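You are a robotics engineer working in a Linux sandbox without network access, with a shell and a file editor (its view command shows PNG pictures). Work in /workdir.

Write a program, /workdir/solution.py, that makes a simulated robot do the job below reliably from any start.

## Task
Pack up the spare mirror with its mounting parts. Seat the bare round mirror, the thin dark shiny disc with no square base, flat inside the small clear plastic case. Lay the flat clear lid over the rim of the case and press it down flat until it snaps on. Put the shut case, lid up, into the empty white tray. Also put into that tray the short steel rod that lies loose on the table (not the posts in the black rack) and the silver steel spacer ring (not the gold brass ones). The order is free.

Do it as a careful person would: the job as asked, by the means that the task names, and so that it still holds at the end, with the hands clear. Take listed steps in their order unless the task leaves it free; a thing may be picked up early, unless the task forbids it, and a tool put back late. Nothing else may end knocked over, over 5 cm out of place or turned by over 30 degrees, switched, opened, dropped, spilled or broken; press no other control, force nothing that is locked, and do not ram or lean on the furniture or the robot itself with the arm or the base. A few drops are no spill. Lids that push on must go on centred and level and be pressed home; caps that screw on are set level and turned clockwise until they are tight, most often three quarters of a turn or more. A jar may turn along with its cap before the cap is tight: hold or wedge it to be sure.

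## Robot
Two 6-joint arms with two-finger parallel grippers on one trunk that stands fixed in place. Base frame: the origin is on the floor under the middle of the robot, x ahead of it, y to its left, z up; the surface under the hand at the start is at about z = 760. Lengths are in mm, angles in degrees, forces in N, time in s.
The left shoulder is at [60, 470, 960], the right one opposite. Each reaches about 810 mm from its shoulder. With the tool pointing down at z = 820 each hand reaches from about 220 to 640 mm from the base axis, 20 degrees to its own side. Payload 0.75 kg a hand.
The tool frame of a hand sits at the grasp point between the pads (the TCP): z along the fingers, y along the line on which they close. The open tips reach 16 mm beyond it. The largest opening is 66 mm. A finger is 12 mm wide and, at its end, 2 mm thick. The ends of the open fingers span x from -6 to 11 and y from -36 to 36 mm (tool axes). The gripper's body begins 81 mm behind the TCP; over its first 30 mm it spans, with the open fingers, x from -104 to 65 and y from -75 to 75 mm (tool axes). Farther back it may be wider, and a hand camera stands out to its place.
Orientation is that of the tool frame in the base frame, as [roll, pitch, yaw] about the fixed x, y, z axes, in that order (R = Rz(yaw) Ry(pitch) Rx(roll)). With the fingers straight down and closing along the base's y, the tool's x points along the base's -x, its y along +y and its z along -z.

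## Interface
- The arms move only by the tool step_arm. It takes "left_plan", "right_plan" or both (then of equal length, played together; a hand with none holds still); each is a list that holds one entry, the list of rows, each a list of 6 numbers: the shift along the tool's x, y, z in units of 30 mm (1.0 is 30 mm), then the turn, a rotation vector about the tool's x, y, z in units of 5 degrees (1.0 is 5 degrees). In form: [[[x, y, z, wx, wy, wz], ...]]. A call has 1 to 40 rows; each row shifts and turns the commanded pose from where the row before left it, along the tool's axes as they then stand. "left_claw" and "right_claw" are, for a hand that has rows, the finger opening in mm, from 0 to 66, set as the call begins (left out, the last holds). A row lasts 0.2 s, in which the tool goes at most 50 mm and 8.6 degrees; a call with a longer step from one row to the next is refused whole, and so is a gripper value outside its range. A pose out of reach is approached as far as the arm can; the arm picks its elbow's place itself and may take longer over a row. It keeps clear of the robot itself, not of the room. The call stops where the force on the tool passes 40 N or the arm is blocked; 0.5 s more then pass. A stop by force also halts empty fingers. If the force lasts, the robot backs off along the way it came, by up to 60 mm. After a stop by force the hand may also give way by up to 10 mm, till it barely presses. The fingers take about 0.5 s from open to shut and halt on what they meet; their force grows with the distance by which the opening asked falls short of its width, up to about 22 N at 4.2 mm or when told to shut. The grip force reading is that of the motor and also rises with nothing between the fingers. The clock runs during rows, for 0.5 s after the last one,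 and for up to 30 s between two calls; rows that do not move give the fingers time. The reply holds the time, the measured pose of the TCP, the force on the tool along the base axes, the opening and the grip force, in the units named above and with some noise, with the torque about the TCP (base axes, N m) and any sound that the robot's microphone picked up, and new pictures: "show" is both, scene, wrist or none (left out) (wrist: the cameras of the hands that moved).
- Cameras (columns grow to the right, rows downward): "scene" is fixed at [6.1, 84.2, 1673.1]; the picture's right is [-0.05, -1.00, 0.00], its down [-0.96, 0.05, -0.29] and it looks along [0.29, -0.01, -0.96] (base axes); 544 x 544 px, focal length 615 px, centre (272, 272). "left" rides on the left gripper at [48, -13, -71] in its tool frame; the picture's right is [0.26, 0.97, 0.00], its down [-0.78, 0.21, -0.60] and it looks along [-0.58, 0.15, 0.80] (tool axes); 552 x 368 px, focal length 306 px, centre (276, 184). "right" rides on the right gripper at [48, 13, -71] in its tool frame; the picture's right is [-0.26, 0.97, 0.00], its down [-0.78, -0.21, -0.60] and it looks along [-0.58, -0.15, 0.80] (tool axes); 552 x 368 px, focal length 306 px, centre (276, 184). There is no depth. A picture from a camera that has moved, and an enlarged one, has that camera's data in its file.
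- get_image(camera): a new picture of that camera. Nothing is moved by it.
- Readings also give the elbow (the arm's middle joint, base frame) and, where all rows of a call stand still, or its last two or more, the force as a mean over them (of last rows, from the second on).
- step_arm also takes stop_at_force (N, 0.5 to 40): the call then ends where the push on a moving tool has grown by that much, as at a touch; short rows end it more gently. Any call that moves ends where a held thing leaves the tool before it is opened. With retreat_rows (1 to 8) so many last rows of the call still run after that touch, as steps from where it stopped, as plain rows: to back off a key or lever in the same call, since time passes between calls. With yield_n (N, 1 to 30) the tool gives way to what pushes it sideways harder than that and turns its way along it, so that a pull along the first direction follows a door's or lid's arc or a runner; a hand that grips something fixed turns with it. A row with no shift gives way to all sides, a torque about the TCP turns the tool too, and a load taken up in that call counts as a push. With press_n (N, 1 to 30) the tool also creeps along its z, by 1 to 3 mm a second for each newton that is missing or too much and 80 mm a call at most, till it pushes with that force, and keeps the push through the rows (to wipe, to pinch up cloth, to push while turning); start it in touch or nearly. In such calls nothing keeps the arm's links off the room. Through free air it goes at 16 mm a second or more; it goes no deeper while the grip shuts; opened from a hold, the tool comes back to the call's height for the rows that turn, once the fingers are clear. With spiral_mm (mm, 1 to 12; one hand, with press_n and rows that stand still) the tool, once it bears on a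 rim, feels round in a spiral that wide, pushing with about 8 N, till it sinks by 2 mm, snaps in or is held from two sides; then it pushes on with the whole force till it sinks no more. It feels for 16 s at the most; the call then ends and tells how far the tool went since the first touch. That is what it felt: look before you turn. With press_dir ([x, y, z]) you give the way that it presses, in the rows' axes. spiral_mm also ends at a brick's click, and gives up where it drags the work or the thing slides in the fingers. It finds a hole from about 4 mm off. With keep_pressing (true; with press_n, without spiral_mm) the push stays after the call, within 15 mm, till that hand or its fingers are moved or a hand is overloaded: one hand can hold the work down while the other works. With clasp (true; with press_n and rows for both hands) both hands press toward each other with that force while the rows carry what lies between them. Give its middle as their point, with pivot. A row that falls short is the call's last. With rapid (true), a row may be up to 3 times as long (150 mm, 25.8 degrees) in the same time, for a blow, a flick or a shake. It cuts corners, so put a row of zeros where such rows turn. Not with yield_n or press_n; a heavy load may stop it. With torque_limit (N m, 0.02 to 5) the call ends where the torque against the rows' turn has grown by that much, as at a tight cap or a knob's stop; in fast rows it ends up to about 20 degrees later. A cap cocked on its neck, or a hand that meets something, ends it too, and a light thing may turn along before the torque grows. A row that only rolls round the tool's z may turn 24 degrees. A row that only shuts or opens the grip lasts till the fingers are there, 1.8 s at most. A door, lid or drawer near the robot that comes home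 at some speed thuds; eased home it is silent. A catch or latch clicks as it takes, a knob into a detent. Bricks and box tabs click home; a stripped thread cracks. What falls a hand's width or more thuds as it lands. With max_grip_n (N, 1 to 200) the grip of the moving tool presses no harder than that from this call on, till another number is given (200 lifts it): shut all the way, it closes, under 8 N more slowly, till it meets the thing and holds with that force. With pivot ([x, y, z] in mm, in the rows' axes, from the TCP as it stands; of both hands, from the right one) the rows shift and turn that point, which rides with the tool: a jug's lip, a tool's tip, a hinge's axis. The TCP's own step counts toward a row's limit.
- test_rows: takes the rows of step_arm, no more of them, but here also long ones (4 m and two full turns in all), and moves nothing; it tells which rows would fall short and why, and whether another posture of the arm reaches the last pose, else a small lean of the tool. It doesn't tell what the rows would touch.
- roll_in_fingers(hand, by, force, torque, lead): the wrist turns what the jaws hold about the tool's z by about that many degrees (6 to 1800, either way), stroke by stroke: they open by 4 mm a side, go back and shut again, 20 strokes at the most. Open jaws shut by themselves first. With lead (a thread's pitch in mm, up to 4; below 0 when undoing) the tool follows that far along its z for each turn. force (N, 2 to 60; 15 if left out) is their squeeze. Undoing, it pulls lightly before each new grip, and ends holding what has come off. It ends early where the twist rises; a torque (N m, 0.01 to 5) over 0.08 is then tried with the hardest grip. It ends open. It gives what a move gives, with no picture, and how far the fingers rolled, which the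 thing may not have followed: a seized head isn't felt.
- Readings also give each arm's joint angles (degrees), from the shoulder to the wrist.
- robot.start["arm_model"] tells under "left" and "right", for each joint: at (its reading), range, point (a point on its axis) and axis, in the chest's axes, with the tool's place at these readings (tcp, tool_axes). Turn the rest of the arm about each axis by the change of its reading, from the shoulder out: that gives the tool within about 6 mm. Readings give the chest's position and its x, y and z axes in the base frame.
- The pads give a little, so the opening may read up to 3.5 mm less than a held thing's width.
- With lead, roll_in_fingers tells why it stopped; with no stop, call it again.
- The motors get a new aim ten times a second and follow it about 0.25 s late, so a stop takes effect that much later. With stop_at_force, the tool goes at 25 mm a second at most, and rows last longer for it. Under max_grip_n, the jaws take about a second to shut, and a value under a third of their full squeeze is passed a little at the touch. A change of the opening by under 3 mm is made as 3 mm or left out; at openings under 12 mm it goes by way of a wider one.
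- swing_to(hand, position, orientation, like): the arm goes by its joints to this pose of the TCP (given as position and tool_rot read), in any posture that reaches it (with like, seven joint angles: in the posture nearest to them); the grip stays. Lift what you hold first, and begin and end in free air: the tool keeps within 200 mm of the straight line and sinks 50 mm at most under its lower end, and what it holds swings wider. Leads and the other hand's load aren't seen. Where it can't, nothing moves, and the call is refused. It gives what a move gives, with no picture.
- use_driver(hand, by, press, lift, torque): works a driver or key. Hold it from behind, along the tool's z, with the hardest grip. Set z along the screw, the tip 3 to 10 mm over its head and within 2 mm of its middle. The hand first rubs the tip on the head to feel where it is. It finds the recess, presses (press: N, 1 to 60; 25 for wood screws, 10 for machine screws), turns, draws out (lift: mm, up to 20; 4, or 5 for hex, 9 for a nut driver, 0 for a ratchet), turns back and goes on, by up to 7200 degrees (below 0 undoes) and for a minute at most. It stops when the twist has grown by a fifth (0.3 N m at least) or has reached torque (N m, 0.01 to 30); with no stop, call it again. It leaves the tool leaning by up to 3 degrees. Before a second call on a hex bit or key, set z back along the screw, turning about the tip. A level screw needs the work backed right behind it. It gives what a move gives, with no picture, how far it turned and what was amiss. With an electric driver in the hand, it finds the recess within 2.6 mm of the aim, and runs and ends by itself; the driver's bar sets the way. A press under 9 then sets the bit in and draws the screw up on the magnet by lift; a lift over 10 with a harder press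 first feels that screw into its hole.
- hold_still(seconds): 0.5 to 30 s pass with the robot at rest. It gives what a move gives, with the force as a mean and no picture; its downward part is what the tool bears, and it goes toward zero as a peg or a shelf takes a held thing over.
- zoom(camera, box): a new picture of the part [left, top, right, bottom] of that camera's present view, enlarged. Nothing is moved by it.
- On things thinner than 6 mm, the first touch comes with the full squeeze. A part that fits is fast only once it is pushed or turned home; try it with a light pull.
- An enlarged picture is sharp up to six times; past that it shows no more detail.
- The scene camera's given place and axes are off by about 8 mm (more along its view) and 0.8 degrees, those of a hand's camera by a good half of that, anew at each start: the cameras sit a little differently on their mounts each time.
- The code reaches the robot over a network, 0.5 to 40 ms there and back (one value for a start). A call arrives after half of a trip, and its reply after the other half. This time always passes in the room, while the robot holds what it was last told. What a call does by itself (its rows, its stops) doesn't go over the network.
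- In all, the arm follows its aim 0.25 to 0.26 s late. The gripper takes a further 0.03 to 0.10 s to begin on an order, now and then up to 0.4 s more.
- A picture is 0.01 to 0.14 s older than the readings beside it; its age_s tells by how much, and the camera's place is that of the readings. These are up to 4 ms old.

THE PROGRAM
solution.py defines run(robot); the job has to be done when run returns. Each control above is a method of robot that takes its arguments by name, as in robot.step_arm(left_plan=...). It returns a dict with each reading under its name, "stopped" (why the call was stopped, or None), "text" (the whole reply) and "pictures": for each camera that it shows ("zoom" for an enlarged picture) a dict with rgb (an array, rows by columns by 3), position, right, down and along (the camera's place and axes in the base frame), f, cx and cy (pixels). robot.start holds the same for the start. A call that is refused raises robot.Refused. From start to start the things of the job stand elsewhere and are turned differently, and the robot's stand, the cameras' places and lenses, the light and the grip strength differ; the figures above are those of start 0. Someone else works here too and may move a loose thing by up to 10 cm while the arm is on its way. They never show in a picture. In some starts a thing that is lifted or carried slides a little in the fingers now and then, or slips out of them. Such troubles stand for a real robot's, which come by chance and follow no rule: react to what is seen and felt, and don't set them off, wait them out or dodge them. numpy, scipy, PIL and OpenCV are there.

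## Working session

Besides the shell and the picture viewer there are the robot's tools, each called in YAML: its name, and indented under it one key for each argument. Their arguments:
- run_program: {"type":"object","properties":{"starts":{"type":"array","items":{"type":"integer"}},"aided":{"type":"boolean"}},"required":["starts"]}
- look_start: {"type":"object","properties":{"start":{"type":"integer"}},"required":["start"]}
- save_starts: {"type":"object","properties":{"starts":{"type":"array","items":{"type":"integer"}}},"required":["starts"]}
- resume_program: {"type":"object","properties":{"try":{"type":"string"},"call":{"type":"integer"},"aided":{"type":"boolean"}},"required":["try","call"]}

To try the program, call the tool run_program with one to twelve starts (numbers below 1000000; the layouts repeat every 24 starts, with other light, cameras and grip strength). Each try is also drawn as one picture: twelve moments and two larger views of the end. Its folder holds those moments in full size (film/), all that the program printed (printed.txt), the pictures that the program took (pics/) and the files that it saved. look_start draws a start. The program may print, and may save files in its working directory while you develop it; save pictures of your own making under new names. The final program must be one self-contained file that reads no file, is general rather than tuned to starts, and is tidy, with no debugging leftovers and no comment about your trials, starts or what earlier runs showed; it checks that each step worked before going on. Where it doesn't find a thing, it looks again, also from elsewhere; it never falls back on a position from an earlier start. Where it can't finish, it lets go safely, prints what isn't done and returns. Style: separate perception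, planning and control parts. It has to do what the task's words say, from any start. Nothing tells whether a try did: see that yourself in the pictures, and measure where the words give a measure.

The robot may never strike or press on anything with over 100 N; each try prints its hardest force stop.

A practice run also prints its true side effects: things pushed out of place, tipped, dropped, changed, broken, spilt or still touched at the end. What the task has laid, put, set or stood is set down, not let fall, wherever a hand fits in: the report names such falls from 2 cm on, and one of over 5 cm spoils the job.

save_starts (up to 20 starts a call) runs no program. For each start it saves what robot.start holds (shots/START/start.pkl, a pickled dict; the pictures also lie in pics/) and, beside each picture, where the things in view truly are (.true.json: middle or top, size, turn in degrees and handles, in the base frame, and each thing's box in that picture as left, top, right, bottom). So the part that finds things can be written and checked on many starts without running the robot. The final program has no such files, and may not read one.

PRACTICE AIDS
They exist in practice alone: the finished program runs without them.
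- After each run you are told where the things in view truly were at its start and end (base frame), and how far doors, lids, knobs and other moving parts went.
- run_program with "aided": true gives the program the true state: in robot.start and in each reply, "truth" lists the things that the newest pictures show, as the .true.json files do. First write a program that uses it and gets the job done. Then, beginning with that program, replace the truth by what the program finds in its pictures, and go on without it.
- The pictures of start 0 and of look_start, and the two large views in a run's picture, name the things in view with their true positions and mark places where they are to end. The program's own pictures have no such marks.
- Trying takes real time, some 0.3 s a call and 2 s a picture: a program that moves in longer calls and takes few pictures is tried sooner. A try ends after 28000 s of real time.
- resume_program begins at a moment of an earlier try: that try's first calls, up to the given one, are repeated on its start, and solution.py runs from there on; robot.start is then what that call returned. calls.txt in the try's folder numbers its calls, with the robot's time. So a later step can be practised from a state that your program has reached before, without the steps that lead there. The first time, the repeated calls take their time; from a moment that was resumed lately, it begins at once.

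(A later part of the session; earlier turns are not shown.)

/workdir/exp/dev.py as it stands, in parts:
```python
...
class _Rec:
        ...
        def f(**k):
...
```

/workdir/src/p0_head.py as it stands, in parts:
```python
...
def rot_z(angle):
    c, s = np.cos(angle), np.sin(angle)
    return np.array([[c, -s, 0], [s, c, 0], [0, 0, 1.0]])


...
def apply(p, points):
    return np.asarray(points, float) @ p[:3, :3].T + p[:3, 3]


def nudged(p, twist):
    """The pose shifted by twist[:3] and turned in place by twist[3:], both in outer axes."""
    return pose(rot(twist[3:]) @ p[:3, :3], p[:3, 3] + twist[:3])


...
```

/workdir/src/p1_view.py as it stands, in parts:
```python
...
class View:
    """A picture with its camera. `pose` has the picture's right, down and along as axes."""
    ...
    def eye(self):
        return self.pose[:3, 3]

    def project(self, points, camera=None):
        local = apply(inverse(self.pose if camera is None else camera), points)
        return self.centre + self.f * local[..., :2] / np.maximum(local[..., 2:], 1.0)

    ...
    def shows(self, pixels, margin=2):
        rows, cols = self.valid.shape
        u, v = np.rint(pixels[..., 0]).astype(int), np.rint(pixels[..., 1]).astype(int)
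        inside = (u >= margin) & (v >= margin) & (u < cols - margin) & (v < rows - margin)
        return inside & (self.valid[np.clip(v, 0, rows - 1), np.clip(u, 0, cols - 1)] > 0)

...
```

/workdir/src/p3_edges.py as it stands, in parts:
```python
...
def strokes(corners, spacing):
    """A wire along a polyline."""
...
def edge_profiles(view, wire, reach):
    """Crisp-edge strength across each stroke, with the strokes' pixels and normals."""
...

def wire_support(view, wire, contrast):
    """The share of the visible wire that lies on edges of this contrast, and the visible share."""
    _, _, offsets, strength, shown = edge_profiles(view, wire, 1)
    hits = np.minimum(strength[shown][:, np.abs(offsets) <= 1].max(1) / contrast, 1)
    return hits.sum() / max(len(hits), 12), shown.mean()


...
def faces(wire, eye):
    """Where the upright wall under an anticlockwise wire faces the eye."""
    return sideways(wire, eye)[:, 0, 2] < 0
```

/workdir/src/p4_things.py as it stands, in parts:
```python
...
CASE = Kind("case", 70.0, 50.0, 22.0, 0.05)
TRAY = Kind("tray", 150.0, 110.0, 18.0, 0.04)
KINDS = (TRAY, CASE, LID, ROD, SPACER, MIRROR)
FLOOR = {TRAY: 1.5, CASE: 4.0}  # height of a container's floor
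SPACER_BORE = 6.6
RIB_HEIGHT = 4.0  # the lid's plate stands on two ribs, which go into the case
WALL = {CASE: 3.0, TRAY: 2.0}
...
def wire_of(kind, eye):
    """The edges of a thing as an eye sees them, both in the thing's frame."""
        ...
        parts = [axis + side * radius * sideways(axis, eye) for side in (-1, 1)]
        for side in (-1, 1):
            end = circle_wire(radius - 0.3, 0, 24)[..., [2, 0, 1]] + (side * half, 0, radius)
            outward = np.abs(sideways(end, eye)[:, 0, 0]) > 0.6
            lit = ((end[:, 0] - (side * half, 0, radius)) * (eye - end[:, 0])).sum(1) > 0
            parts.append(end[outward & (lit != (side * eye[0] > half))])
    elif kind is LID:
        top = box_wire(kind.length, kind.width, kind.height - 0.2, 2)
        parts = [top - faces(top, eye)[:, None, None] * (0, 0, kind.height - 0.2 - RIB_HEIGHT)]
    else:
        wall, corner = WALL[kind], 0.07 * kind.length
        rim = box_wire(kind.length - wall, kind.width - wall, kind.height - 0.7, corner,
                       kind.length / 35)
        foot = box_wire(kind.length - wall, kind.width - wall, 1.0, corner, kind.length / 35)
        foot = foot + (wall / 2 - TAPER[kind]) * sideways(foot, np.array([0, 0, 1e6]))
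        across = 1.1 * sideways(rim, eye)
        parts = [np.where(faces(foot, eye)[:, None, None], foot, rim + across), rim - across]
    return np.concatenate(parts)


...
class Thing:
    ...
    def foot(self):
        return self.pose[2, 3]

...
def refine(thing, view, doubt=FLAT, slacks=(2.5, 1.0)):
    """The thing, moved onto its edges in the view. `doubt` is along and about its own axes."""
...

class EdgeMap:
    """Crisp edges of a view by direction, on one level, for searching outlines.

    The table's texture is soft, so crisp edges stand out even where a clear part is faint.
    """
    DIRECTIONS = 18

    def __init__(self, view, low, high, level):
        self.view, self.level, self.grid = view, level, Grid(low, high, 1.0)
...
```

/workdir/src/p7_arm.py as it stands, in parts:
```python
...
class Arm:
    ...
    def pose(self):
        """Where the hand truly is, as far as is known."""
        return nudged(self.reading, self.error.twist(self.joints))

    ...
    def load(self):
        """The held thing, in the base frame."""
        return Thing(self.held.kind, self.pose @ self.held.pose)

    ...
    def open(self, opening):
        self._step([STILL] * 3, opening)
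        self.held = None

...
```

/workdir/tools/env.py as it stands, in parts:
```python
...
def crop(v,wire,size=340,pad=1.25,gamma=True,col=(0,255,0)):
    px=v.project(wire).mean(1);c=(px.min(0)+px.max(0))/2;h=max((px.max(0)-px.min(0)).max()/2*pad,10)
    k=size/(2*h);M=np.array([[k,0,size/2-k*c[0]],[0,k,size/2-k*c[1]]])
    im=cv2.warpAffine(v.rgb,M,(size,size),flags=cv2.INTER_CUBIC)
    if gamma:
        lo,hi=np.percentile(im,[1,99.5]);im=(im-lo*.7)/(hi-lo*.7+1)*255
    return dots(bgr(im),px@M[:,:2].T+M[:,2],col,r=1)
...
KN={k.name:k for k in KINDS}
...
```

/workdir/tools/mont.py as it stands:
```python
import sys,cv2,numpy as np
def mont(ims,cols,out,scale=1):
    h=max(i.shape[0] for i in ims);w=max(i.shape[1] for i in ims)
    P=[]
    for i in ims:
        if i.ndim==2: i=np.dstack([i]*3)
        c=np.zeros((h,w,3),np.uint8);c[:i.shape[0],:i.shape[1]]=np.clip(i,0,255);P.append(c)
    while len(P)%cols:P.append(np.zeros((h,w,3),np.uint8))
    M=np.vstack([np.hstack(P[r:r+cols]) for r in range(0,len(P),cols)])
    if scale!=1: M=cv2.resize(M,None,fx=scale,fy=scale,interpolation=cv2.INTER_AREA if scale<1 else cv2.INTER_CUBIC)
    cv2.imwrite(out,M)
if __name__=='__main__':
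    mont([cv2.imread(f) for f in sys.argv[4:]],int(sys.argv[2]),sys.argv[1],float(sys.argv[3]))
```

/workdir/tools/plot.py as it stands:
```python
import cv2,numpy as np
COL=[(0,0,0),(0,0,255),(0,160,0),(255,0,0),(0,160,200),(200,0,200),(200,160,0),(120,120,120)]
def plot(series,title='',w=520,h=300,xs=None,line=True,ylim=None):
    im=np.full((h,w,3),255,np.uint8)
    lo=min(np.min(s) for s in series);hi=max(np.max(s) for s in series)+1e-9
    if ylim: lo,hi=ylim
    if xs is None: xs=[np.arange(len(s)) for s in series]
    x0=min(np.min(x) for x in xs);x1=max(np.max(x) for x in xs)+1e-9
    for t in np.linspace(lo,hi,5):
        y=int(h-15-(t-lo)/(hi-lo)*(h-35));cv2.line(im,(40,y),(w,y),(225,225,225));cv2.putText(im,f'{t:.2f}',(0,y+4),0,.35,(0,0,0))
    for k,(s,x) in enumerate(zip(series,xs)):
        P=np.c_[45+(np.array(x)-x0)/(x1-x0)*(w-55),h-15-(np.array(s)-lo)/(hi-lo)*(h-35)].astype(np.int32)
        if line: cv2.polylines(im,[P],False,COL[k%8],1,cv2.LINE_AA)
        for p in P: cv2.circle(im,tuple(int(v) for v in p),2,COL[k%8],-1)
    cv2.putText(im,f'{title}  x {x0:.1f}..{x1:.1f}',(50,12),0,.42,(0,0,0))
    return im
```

View /workdir/v/a.png

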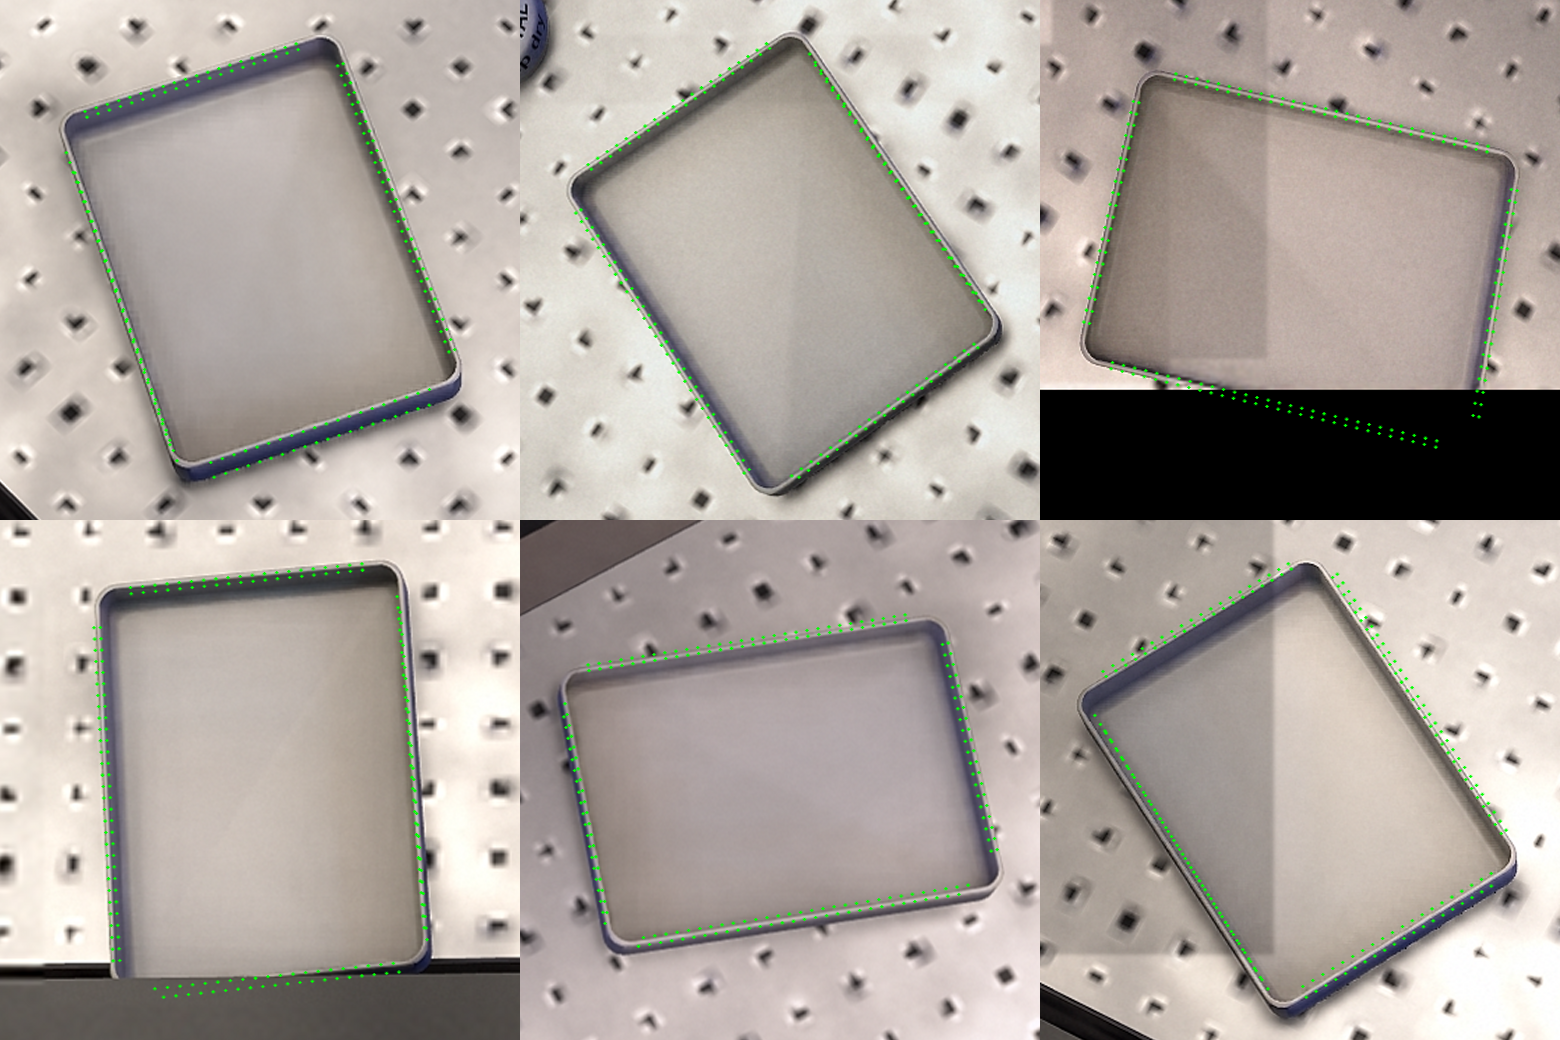

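```bash
cd /workdir; python3 - <<'E'
s=open('src/p3_edges.py').read()
s=s.replace('''def wire_support(view''','''def scan_wire(view, wire_of, limits, contrast):
    """The values, tried all over a grid within these limits, that put a wire best on the edges."""
    wire = wire_of(np.zeros(len(limits)))
    pixels = view.project(wire).mean(1)
    moves = np.array([view.project(wire_of(d)).mean(1) - pixels for d in np.diag(limits)])
    sizes = np.linalg.norm(moves, axis=2)[:, view.shows(pixels)].max(1, initial=0)
    _, normal, offsets, strength, shown = edge_profiles(view, wire, np.ceil(sizes.sum()))
    counts = 2 * np.minimum(np.ceil(sizes / 1.3), 14).astype(int) + 1
    grid = np.array(list(itertools.product(*(np.linspace(-1, 1, n) * (n > 1) for n in counts))), np.float32)
    hits = ndimage.maximum_filter1d(strength / (strength + contrast), 3, axis=1)[shown]
    index = 2 * (grid @ np.float32((moves * normal).sum(2)[:, shown]) - offsets[0])
    score = hits[np.arange(len(hits)), np.clip(np.rint(index).astype(int), 0, len(offsets) - 1)].sum(1)
    return limits * grid[np.argmax(score - 0.02 * len(hits) * (grid ** 2).sum(1))]


def wire_support(view''')
open('src/p3_edges.py','w').write(s)

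s=open('src/p4_things.py').read()
s=s.replace("FLOOR = {TRAY: 1.5, CASE: 4.0}","FLOOR = {TRAY: 3.8, CASE: 4.0}")
s=s.replace('''        parts = [np.where(faces(foot, eye)[:, None, None], foot, rim + across), rim - across]
''','''        near = faces(foot, eye)
        parts = [foot[near], (rim + across)[~near | (kind is TRAY)], rim - across]
''')
s=s.replace('''class EdgeMap:''','''def settle(thing, view, reach):
    """The thing at the place within this reach where it fits the view best."""
    wire = thing.wire(view)

    def placed(values):
        return thing.pose @ pose(rot_z(values[2]), (values[0], values[1], 0))

    turn = 0 if thing.kind.round else reach / thing.kind.length
    values = scan_wire(view, lambda values: apply(placed(values), wire), np.array([reach, reach, turn]),
                       2 * thing.kind.contrast)
    return refine(Thing(thing.kind, placed(values)), view, slacks=(1.2, 0.8))


class EdgeMap:''')
open('src/p4_things.py','w').write(s)
E
cat > /tmp/t9.py <<'E'
exec(open('tools/env.py').read())
def mk(d):
    v=View.__new__(View);v.__dict__.update(d);return v
S=pickle.load(open('/tmp/set1.pkl','rb'));rng=np.random.default_rng(0);R={};ims=[]
for i,(n,h,tag,v,T) in enumerate(S):
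    v=mk(v)
    for nm,p in T.items():
        k=KN[nm];t=Thing(k,p)
        if h!='s' and (np.linalg.norm(t.xy-v.eye[:2])>150 or v.shows(v.project(apply(p,t.wire(v)).mean(1))).mean()<0.45): continue
        t0=time.time();F=[settle(Thing(k,nudged(p,np.r_[rng.uniform(-4,4,2),0,0,0,rng.uniform(-3,3)/k.length])),v,8) for _ in range(4)]
        xy=np.array([f.xy for f in F]);R.setdefault((nm,h=='s'),[]).append((n,np.ptp(xy,axis=0).max(),np.linalg.norm(xy.mean(0)-t.xy),min(f.support for f in F),(time.time()-t0)/4))
        if k is TRAY and (h=='s' or len(ims)%2): ims.append(crop(v,apply(F[0].pose,F[0].wire(v)),390,1.2,False))
for k,r in sorted(R.items()):
    r=np.array(r);print(k,'spread',r[:,1].round(1),'\n   off',r[:,2].round(1),'\n   sup',r[:,3],f'{r[:,4].mean():.2f}s')
mont(ims[:16],4,'v/a.png')
E
python3 /tmp/t9.py
```

```text
('case', False) spread [0. 0. 0. 0. 0. 0. 0. 0. 0. 0. 0. 0. 0. 0. 0. 0. 0. 0. 0. 0. 0. 0. 0.] 
   off [3.8 3.6 3.9 3.9 0.2 0.4 0.5 0.3 0.4 0.6 0.5 0.3 0.1 0.5 0.4 2.1 2.  1.6 1.5 0.7 0.1 0.1 0.4] 
   sup [0.93 0.85 0.94 0.99 0.92 0.95 0.99 1.   0.98 1.   0.97 1.   1.   0.9  0.95 0.99 0.98 1.   1.   0.93 1.   1.   0.97] 0.05s
('case', True) spread [0. 0. 0. 0. 0. 0. 0. 0.] 
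   off [3.8 0.5 0.2 1.6 1.9 2.1 0.1 0.9] 
   sup [1. 1. 1. 1. 1. 1. 1. 1.] 0.05s
('lid', False) spread [ 0.   0.  10.1  0.   0.   0.   6.9  7.2  0.   0.   0.   0.   0.   7.   6.6  0.   0.  12.3  0.   0.   6.8  7.2  0.   7.2  0. ] 
   off [6.1 6.2 1.1 0.6 0.7 0.7 3.6 3.7 0.1 0.3 0.2 0.2 0.3 5.  3.3 2.  2.  3.  1.9 1.9 3.7 2.8 0.4 1.5 0.3] 
   sup [1.   0.94 0.58 1.   1.   1.   0.93 0.91 1.   1.   1.   1.   1.   0.81 0.81 1.   0.98 0.58 0.99 1.   0.9  0.78 1.   0.92 1.  ] 0.03s
('lid', True) spread [0. 0. 0. 0. 0. 0. 0. 0.] 
   off [6.2 0.7 0.2 3.  2.6 2.  0.4 2.1] 
   sup [1. 1. 1. 1. 1. 1. 1. 1.] 0.03s
('mirror', False) spread [0.  0.1 0.  0.  0.5 0.  0.  0.1 0.  0.1 0.1 0.  0.1 0.  0.1 0.1 0.1 0.1 0.  0.1] 
   off [4.5 4.7 0.4 0.5 0.  0.6 0.8 0.5 0.2 0.2 0.3 0.5 0.4 1.  1.  0.8 0.7 1.1 0.6 0.7] 
   sup [0.85 0.84 0.99 1.   0.72 0.93 0.91 1.   1.   0.95 0.99 0.99 0.96 0.99 1.   0.39 0.82 0.83 0.91 1.  ] 0.01s
('mirror', True) spread [0.  0.  0.  0.  0.  0.  0.  0.1] 
   off [4.7 0.4 0.2 1.3 0.8 1.1 0.3 2.4] 
   sup [1.   1.   1.   0.71 1.   1.   0.99 0.65] 0.01s
('rod', False) spread [0. 0. 0. 0. 0. 0. 0. 0. 0. 0. 0. 0. 0. 0. 0. 0.] 
   off [2.3 1.  0.1 0.4 0.2 0.4 0.4 0.1 0.3 0.2 0.6 0.5 0.2 0.6 0.1 0.1] 
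   sup [0.98 0.9  0.99 0.99 0.99 0.98 0.97 0.97 1.   1.   1.   1.   1.   0.97 1.   1.  ] 0.02s
('rod', True) spread [0. 0. 0. 0. 0. 0. 0. 0.] 
   off [1.3 0.3 0.1 1.  0.  0.8 0.1 0.7] 
   sup [1. 1. 1. 1. 1. 1. 1. 1.] 0.02s
('spacer ring', False) spread [0. 0. 0. 0. 0. 0. 0. 0. 0. 0. 0. 0. 0. 0. 0.] 
   off [2.4 2.3 2.4 3.2 3.2 0.2 0.1 0.4 0.5 0.5 0.4 0.7 0.4 0.3 0.4] 
   sup [0.89 0.96 0.96 1.   0.98 0.97 1.   0.98 1.   1.   0.99 1.   0.98 1.   0.99] 0.01s
('spacer ring', True) spread [0. 0. 0. 0. 0. 0. 0. 0.] 
   off [2.3 0.2 0.  0.6 1.5 0.5 0.5 1.7] 
   sup [0.98 1.   0.97 1.   0.98 1.   1.   1.  ] 0.01s
('tray', False) spread [0.1 0.  0.  0.  0.  0.1 0.  0.  0.  0.  0.  0.  0. ] 
   off [3.  3.1 0.6 0.6 2.6 0.7 1.  3.9 1.8 1.7 1.1 0.2 0.1] 
   sup [0.68 0.81 0.79 0.9  0.91 0.73 0.74 0.87 0.9  0.81 0.96 0.81 0.94] 0.05s
('tray', True) spread [2.  0.  0.  0.  0.  0.  2.3 0. ] 
   off [2.2 0.2 0.1 1.8 3.3 3.7 2.6 0.8] 
   sup [0.9  1.   1.   0.88 0.99 0.93 0.78 0.92] 0.06s
```

View /workdir/v/a.png

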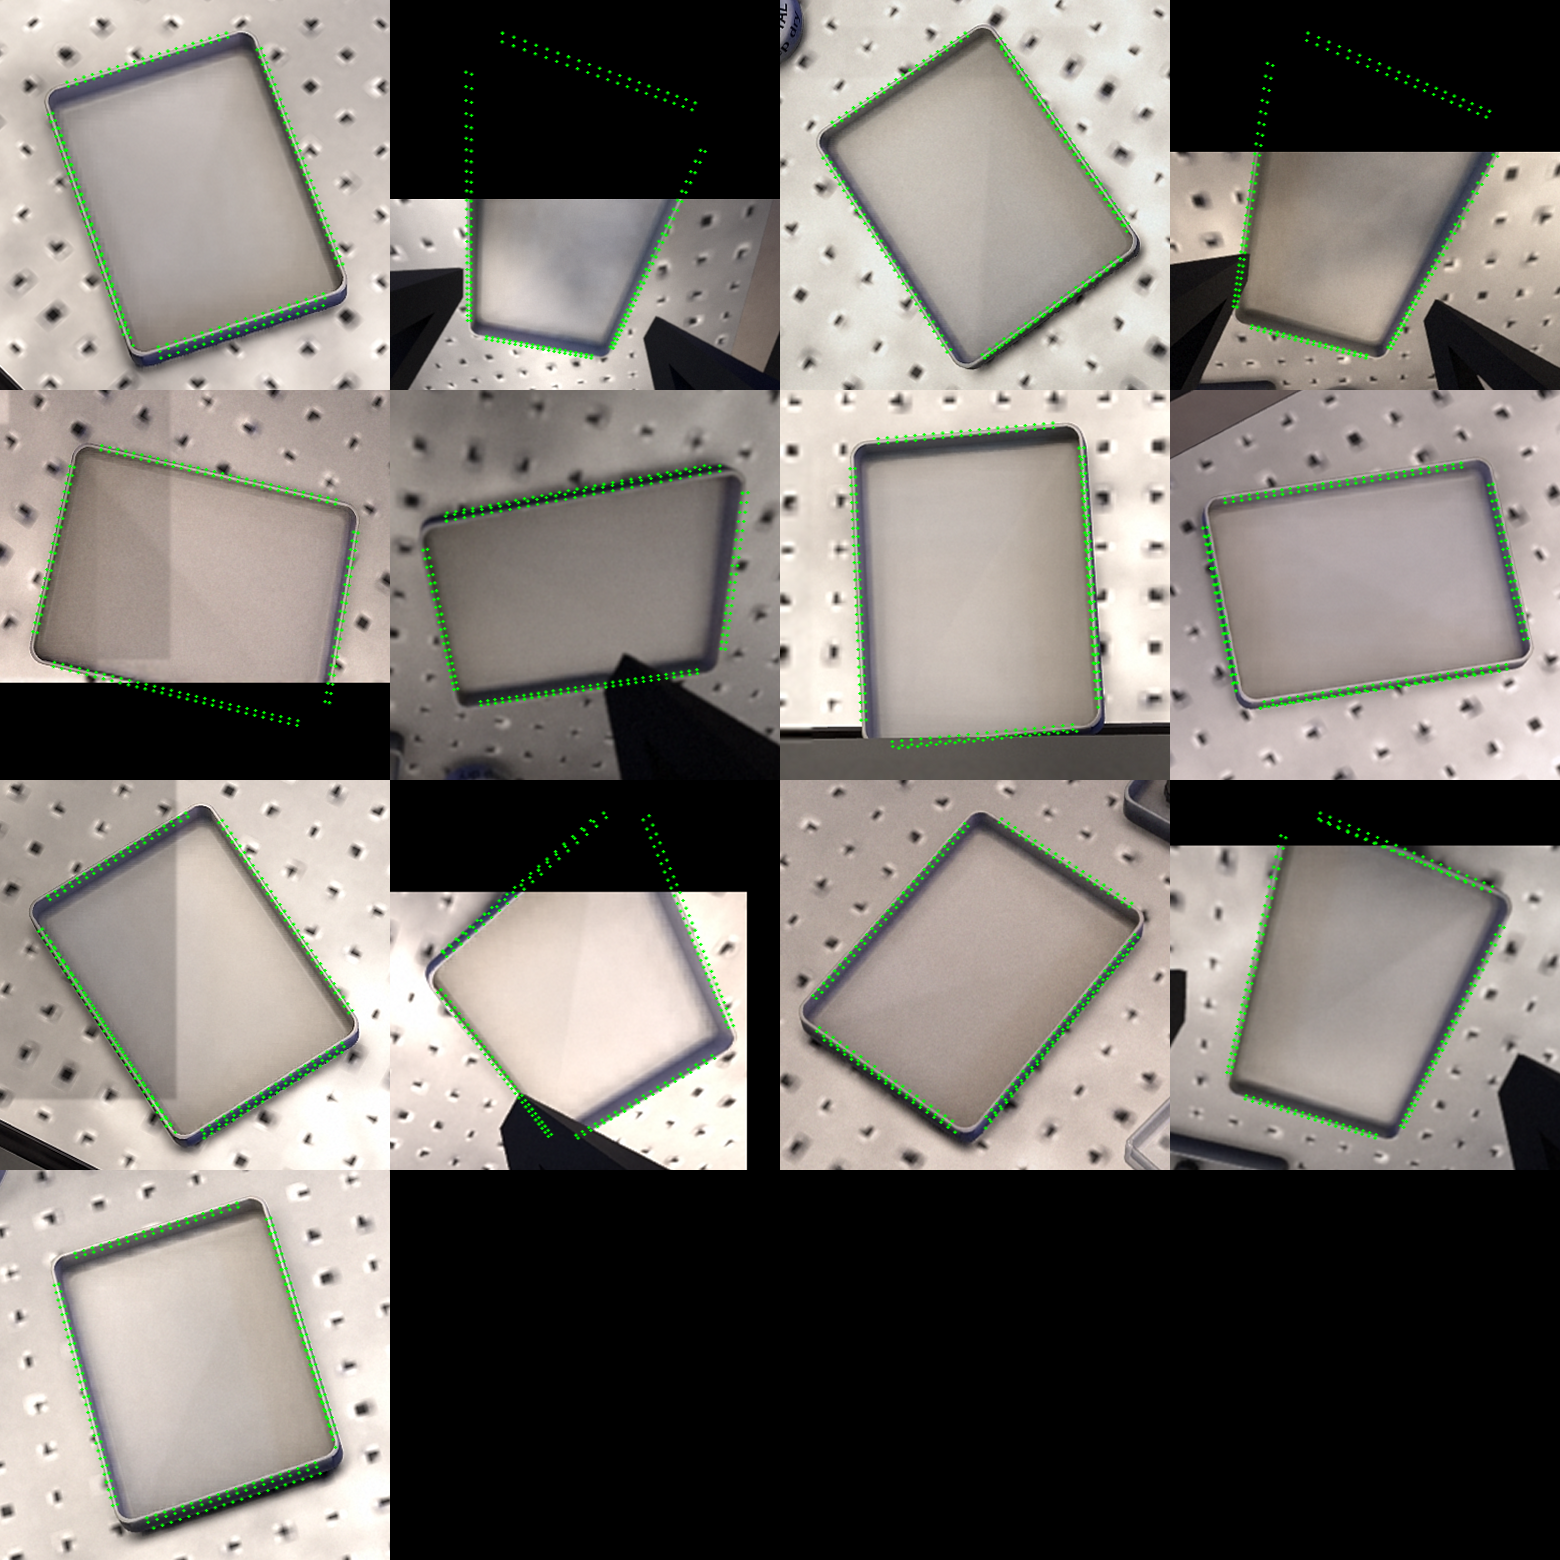

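```bash
cd /workdir; python3 - <<'E'
s=open('src/p4_things.py').read()
s=s.replace("(rim + across)[~near | (kind is TRAY)]","(rim + across)[near == (kind is TRAY)]")
s=s.replace('''kind.height - 0.2 - RIB_HEIGHT)]
''','''kind.height - 0.2 - RIB_HEIGHT)]
        for middle, side in itertools.product((-RIB_PLACE, RIB_PLACE), (-1, 1)):
            x = middle + 1.1 * side
            z = 0.4 if side * (eye[0] - x) > 0 else RIB_HEIGHT
            parts.append(strokes([[x, -14, z], [x, 14, z]], 3.0))
''')
s=s.replace("RIB_HEIGHT = 4.0  # the lid's plate stands on two ribs, which go into the case","RIB_HEIGHT, RIB_PLACE = 4.0, 29.75  # the lid's plate stands on two ribs, which go into the case")
open('src/p4_things.py','w').write(s)
E
sed -i 's/if k is TRAY and (h==.s. or len(ims)%2)/if k is LID and (h=="s" or len(ims)%2)/' /tmp/t9.py; python3 /tmp/t9.py | grep -A2 "lid\|tray"
```

```text
('lid', False) spread [ 0.   0.  10.1  0.   0.   0.   0.   0.   0.   0.   0.   0.   0.   0.   0.   0.   0.  11.3  0.   0.   0.   0.   0.   0.   0. ] 
   off [6.1 6.2 1.2 0.6 0.7 0.7 0.6 0.6 0.2 0.3 0.3 0.2 0.3 0.3 0.3 2.  2.  0.7 1.9 1.9 2.  2.  0.2 0.3 0.2] 
   sup [0.96 0.95 0.63 0.99 1.   1.   1.   0.99 1.   1.   1.   1.   1.   0.98 0.95 0.99 0.95 0.68 0.99 0.99 0.98 0.95 1.   1.   0.99] 0.04s
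('lid', True) spread [0. 0. 0. 0. 0. 0. 0. 0.] 
   off [6.2 0.7 0.3 3.  2.6 2.  0.3 2.1] 
   sup [1.   1.   1.   1.   0.99 1.   1.   1.  ] 0.04s
--
('tray', False) spread [0. 0. 0. 0. 0. 0. 0. 0. 0. 0. 0. 0. 0.] 
   off [3.  3.  0.8 1.2 2.1 0.9 1.  2.1 1.9 2.3 0.6 0.3 0.7] 
   sup [1.   0.89 1.   0.82 1.   1.   1.   0.88 1.   0.86 1.   0.93 0.87] 0.03s
('tray', True) spread [0.  0.  0.  0.  2.7 0.  0.  5.5] 
   off [2.6 0.2 0.4 2.1 1.6 1.9 0.3 0.6] 
   sup [1.   1.   1.   0.86 0.99 1.   0.92 0.95] 0.05s
```

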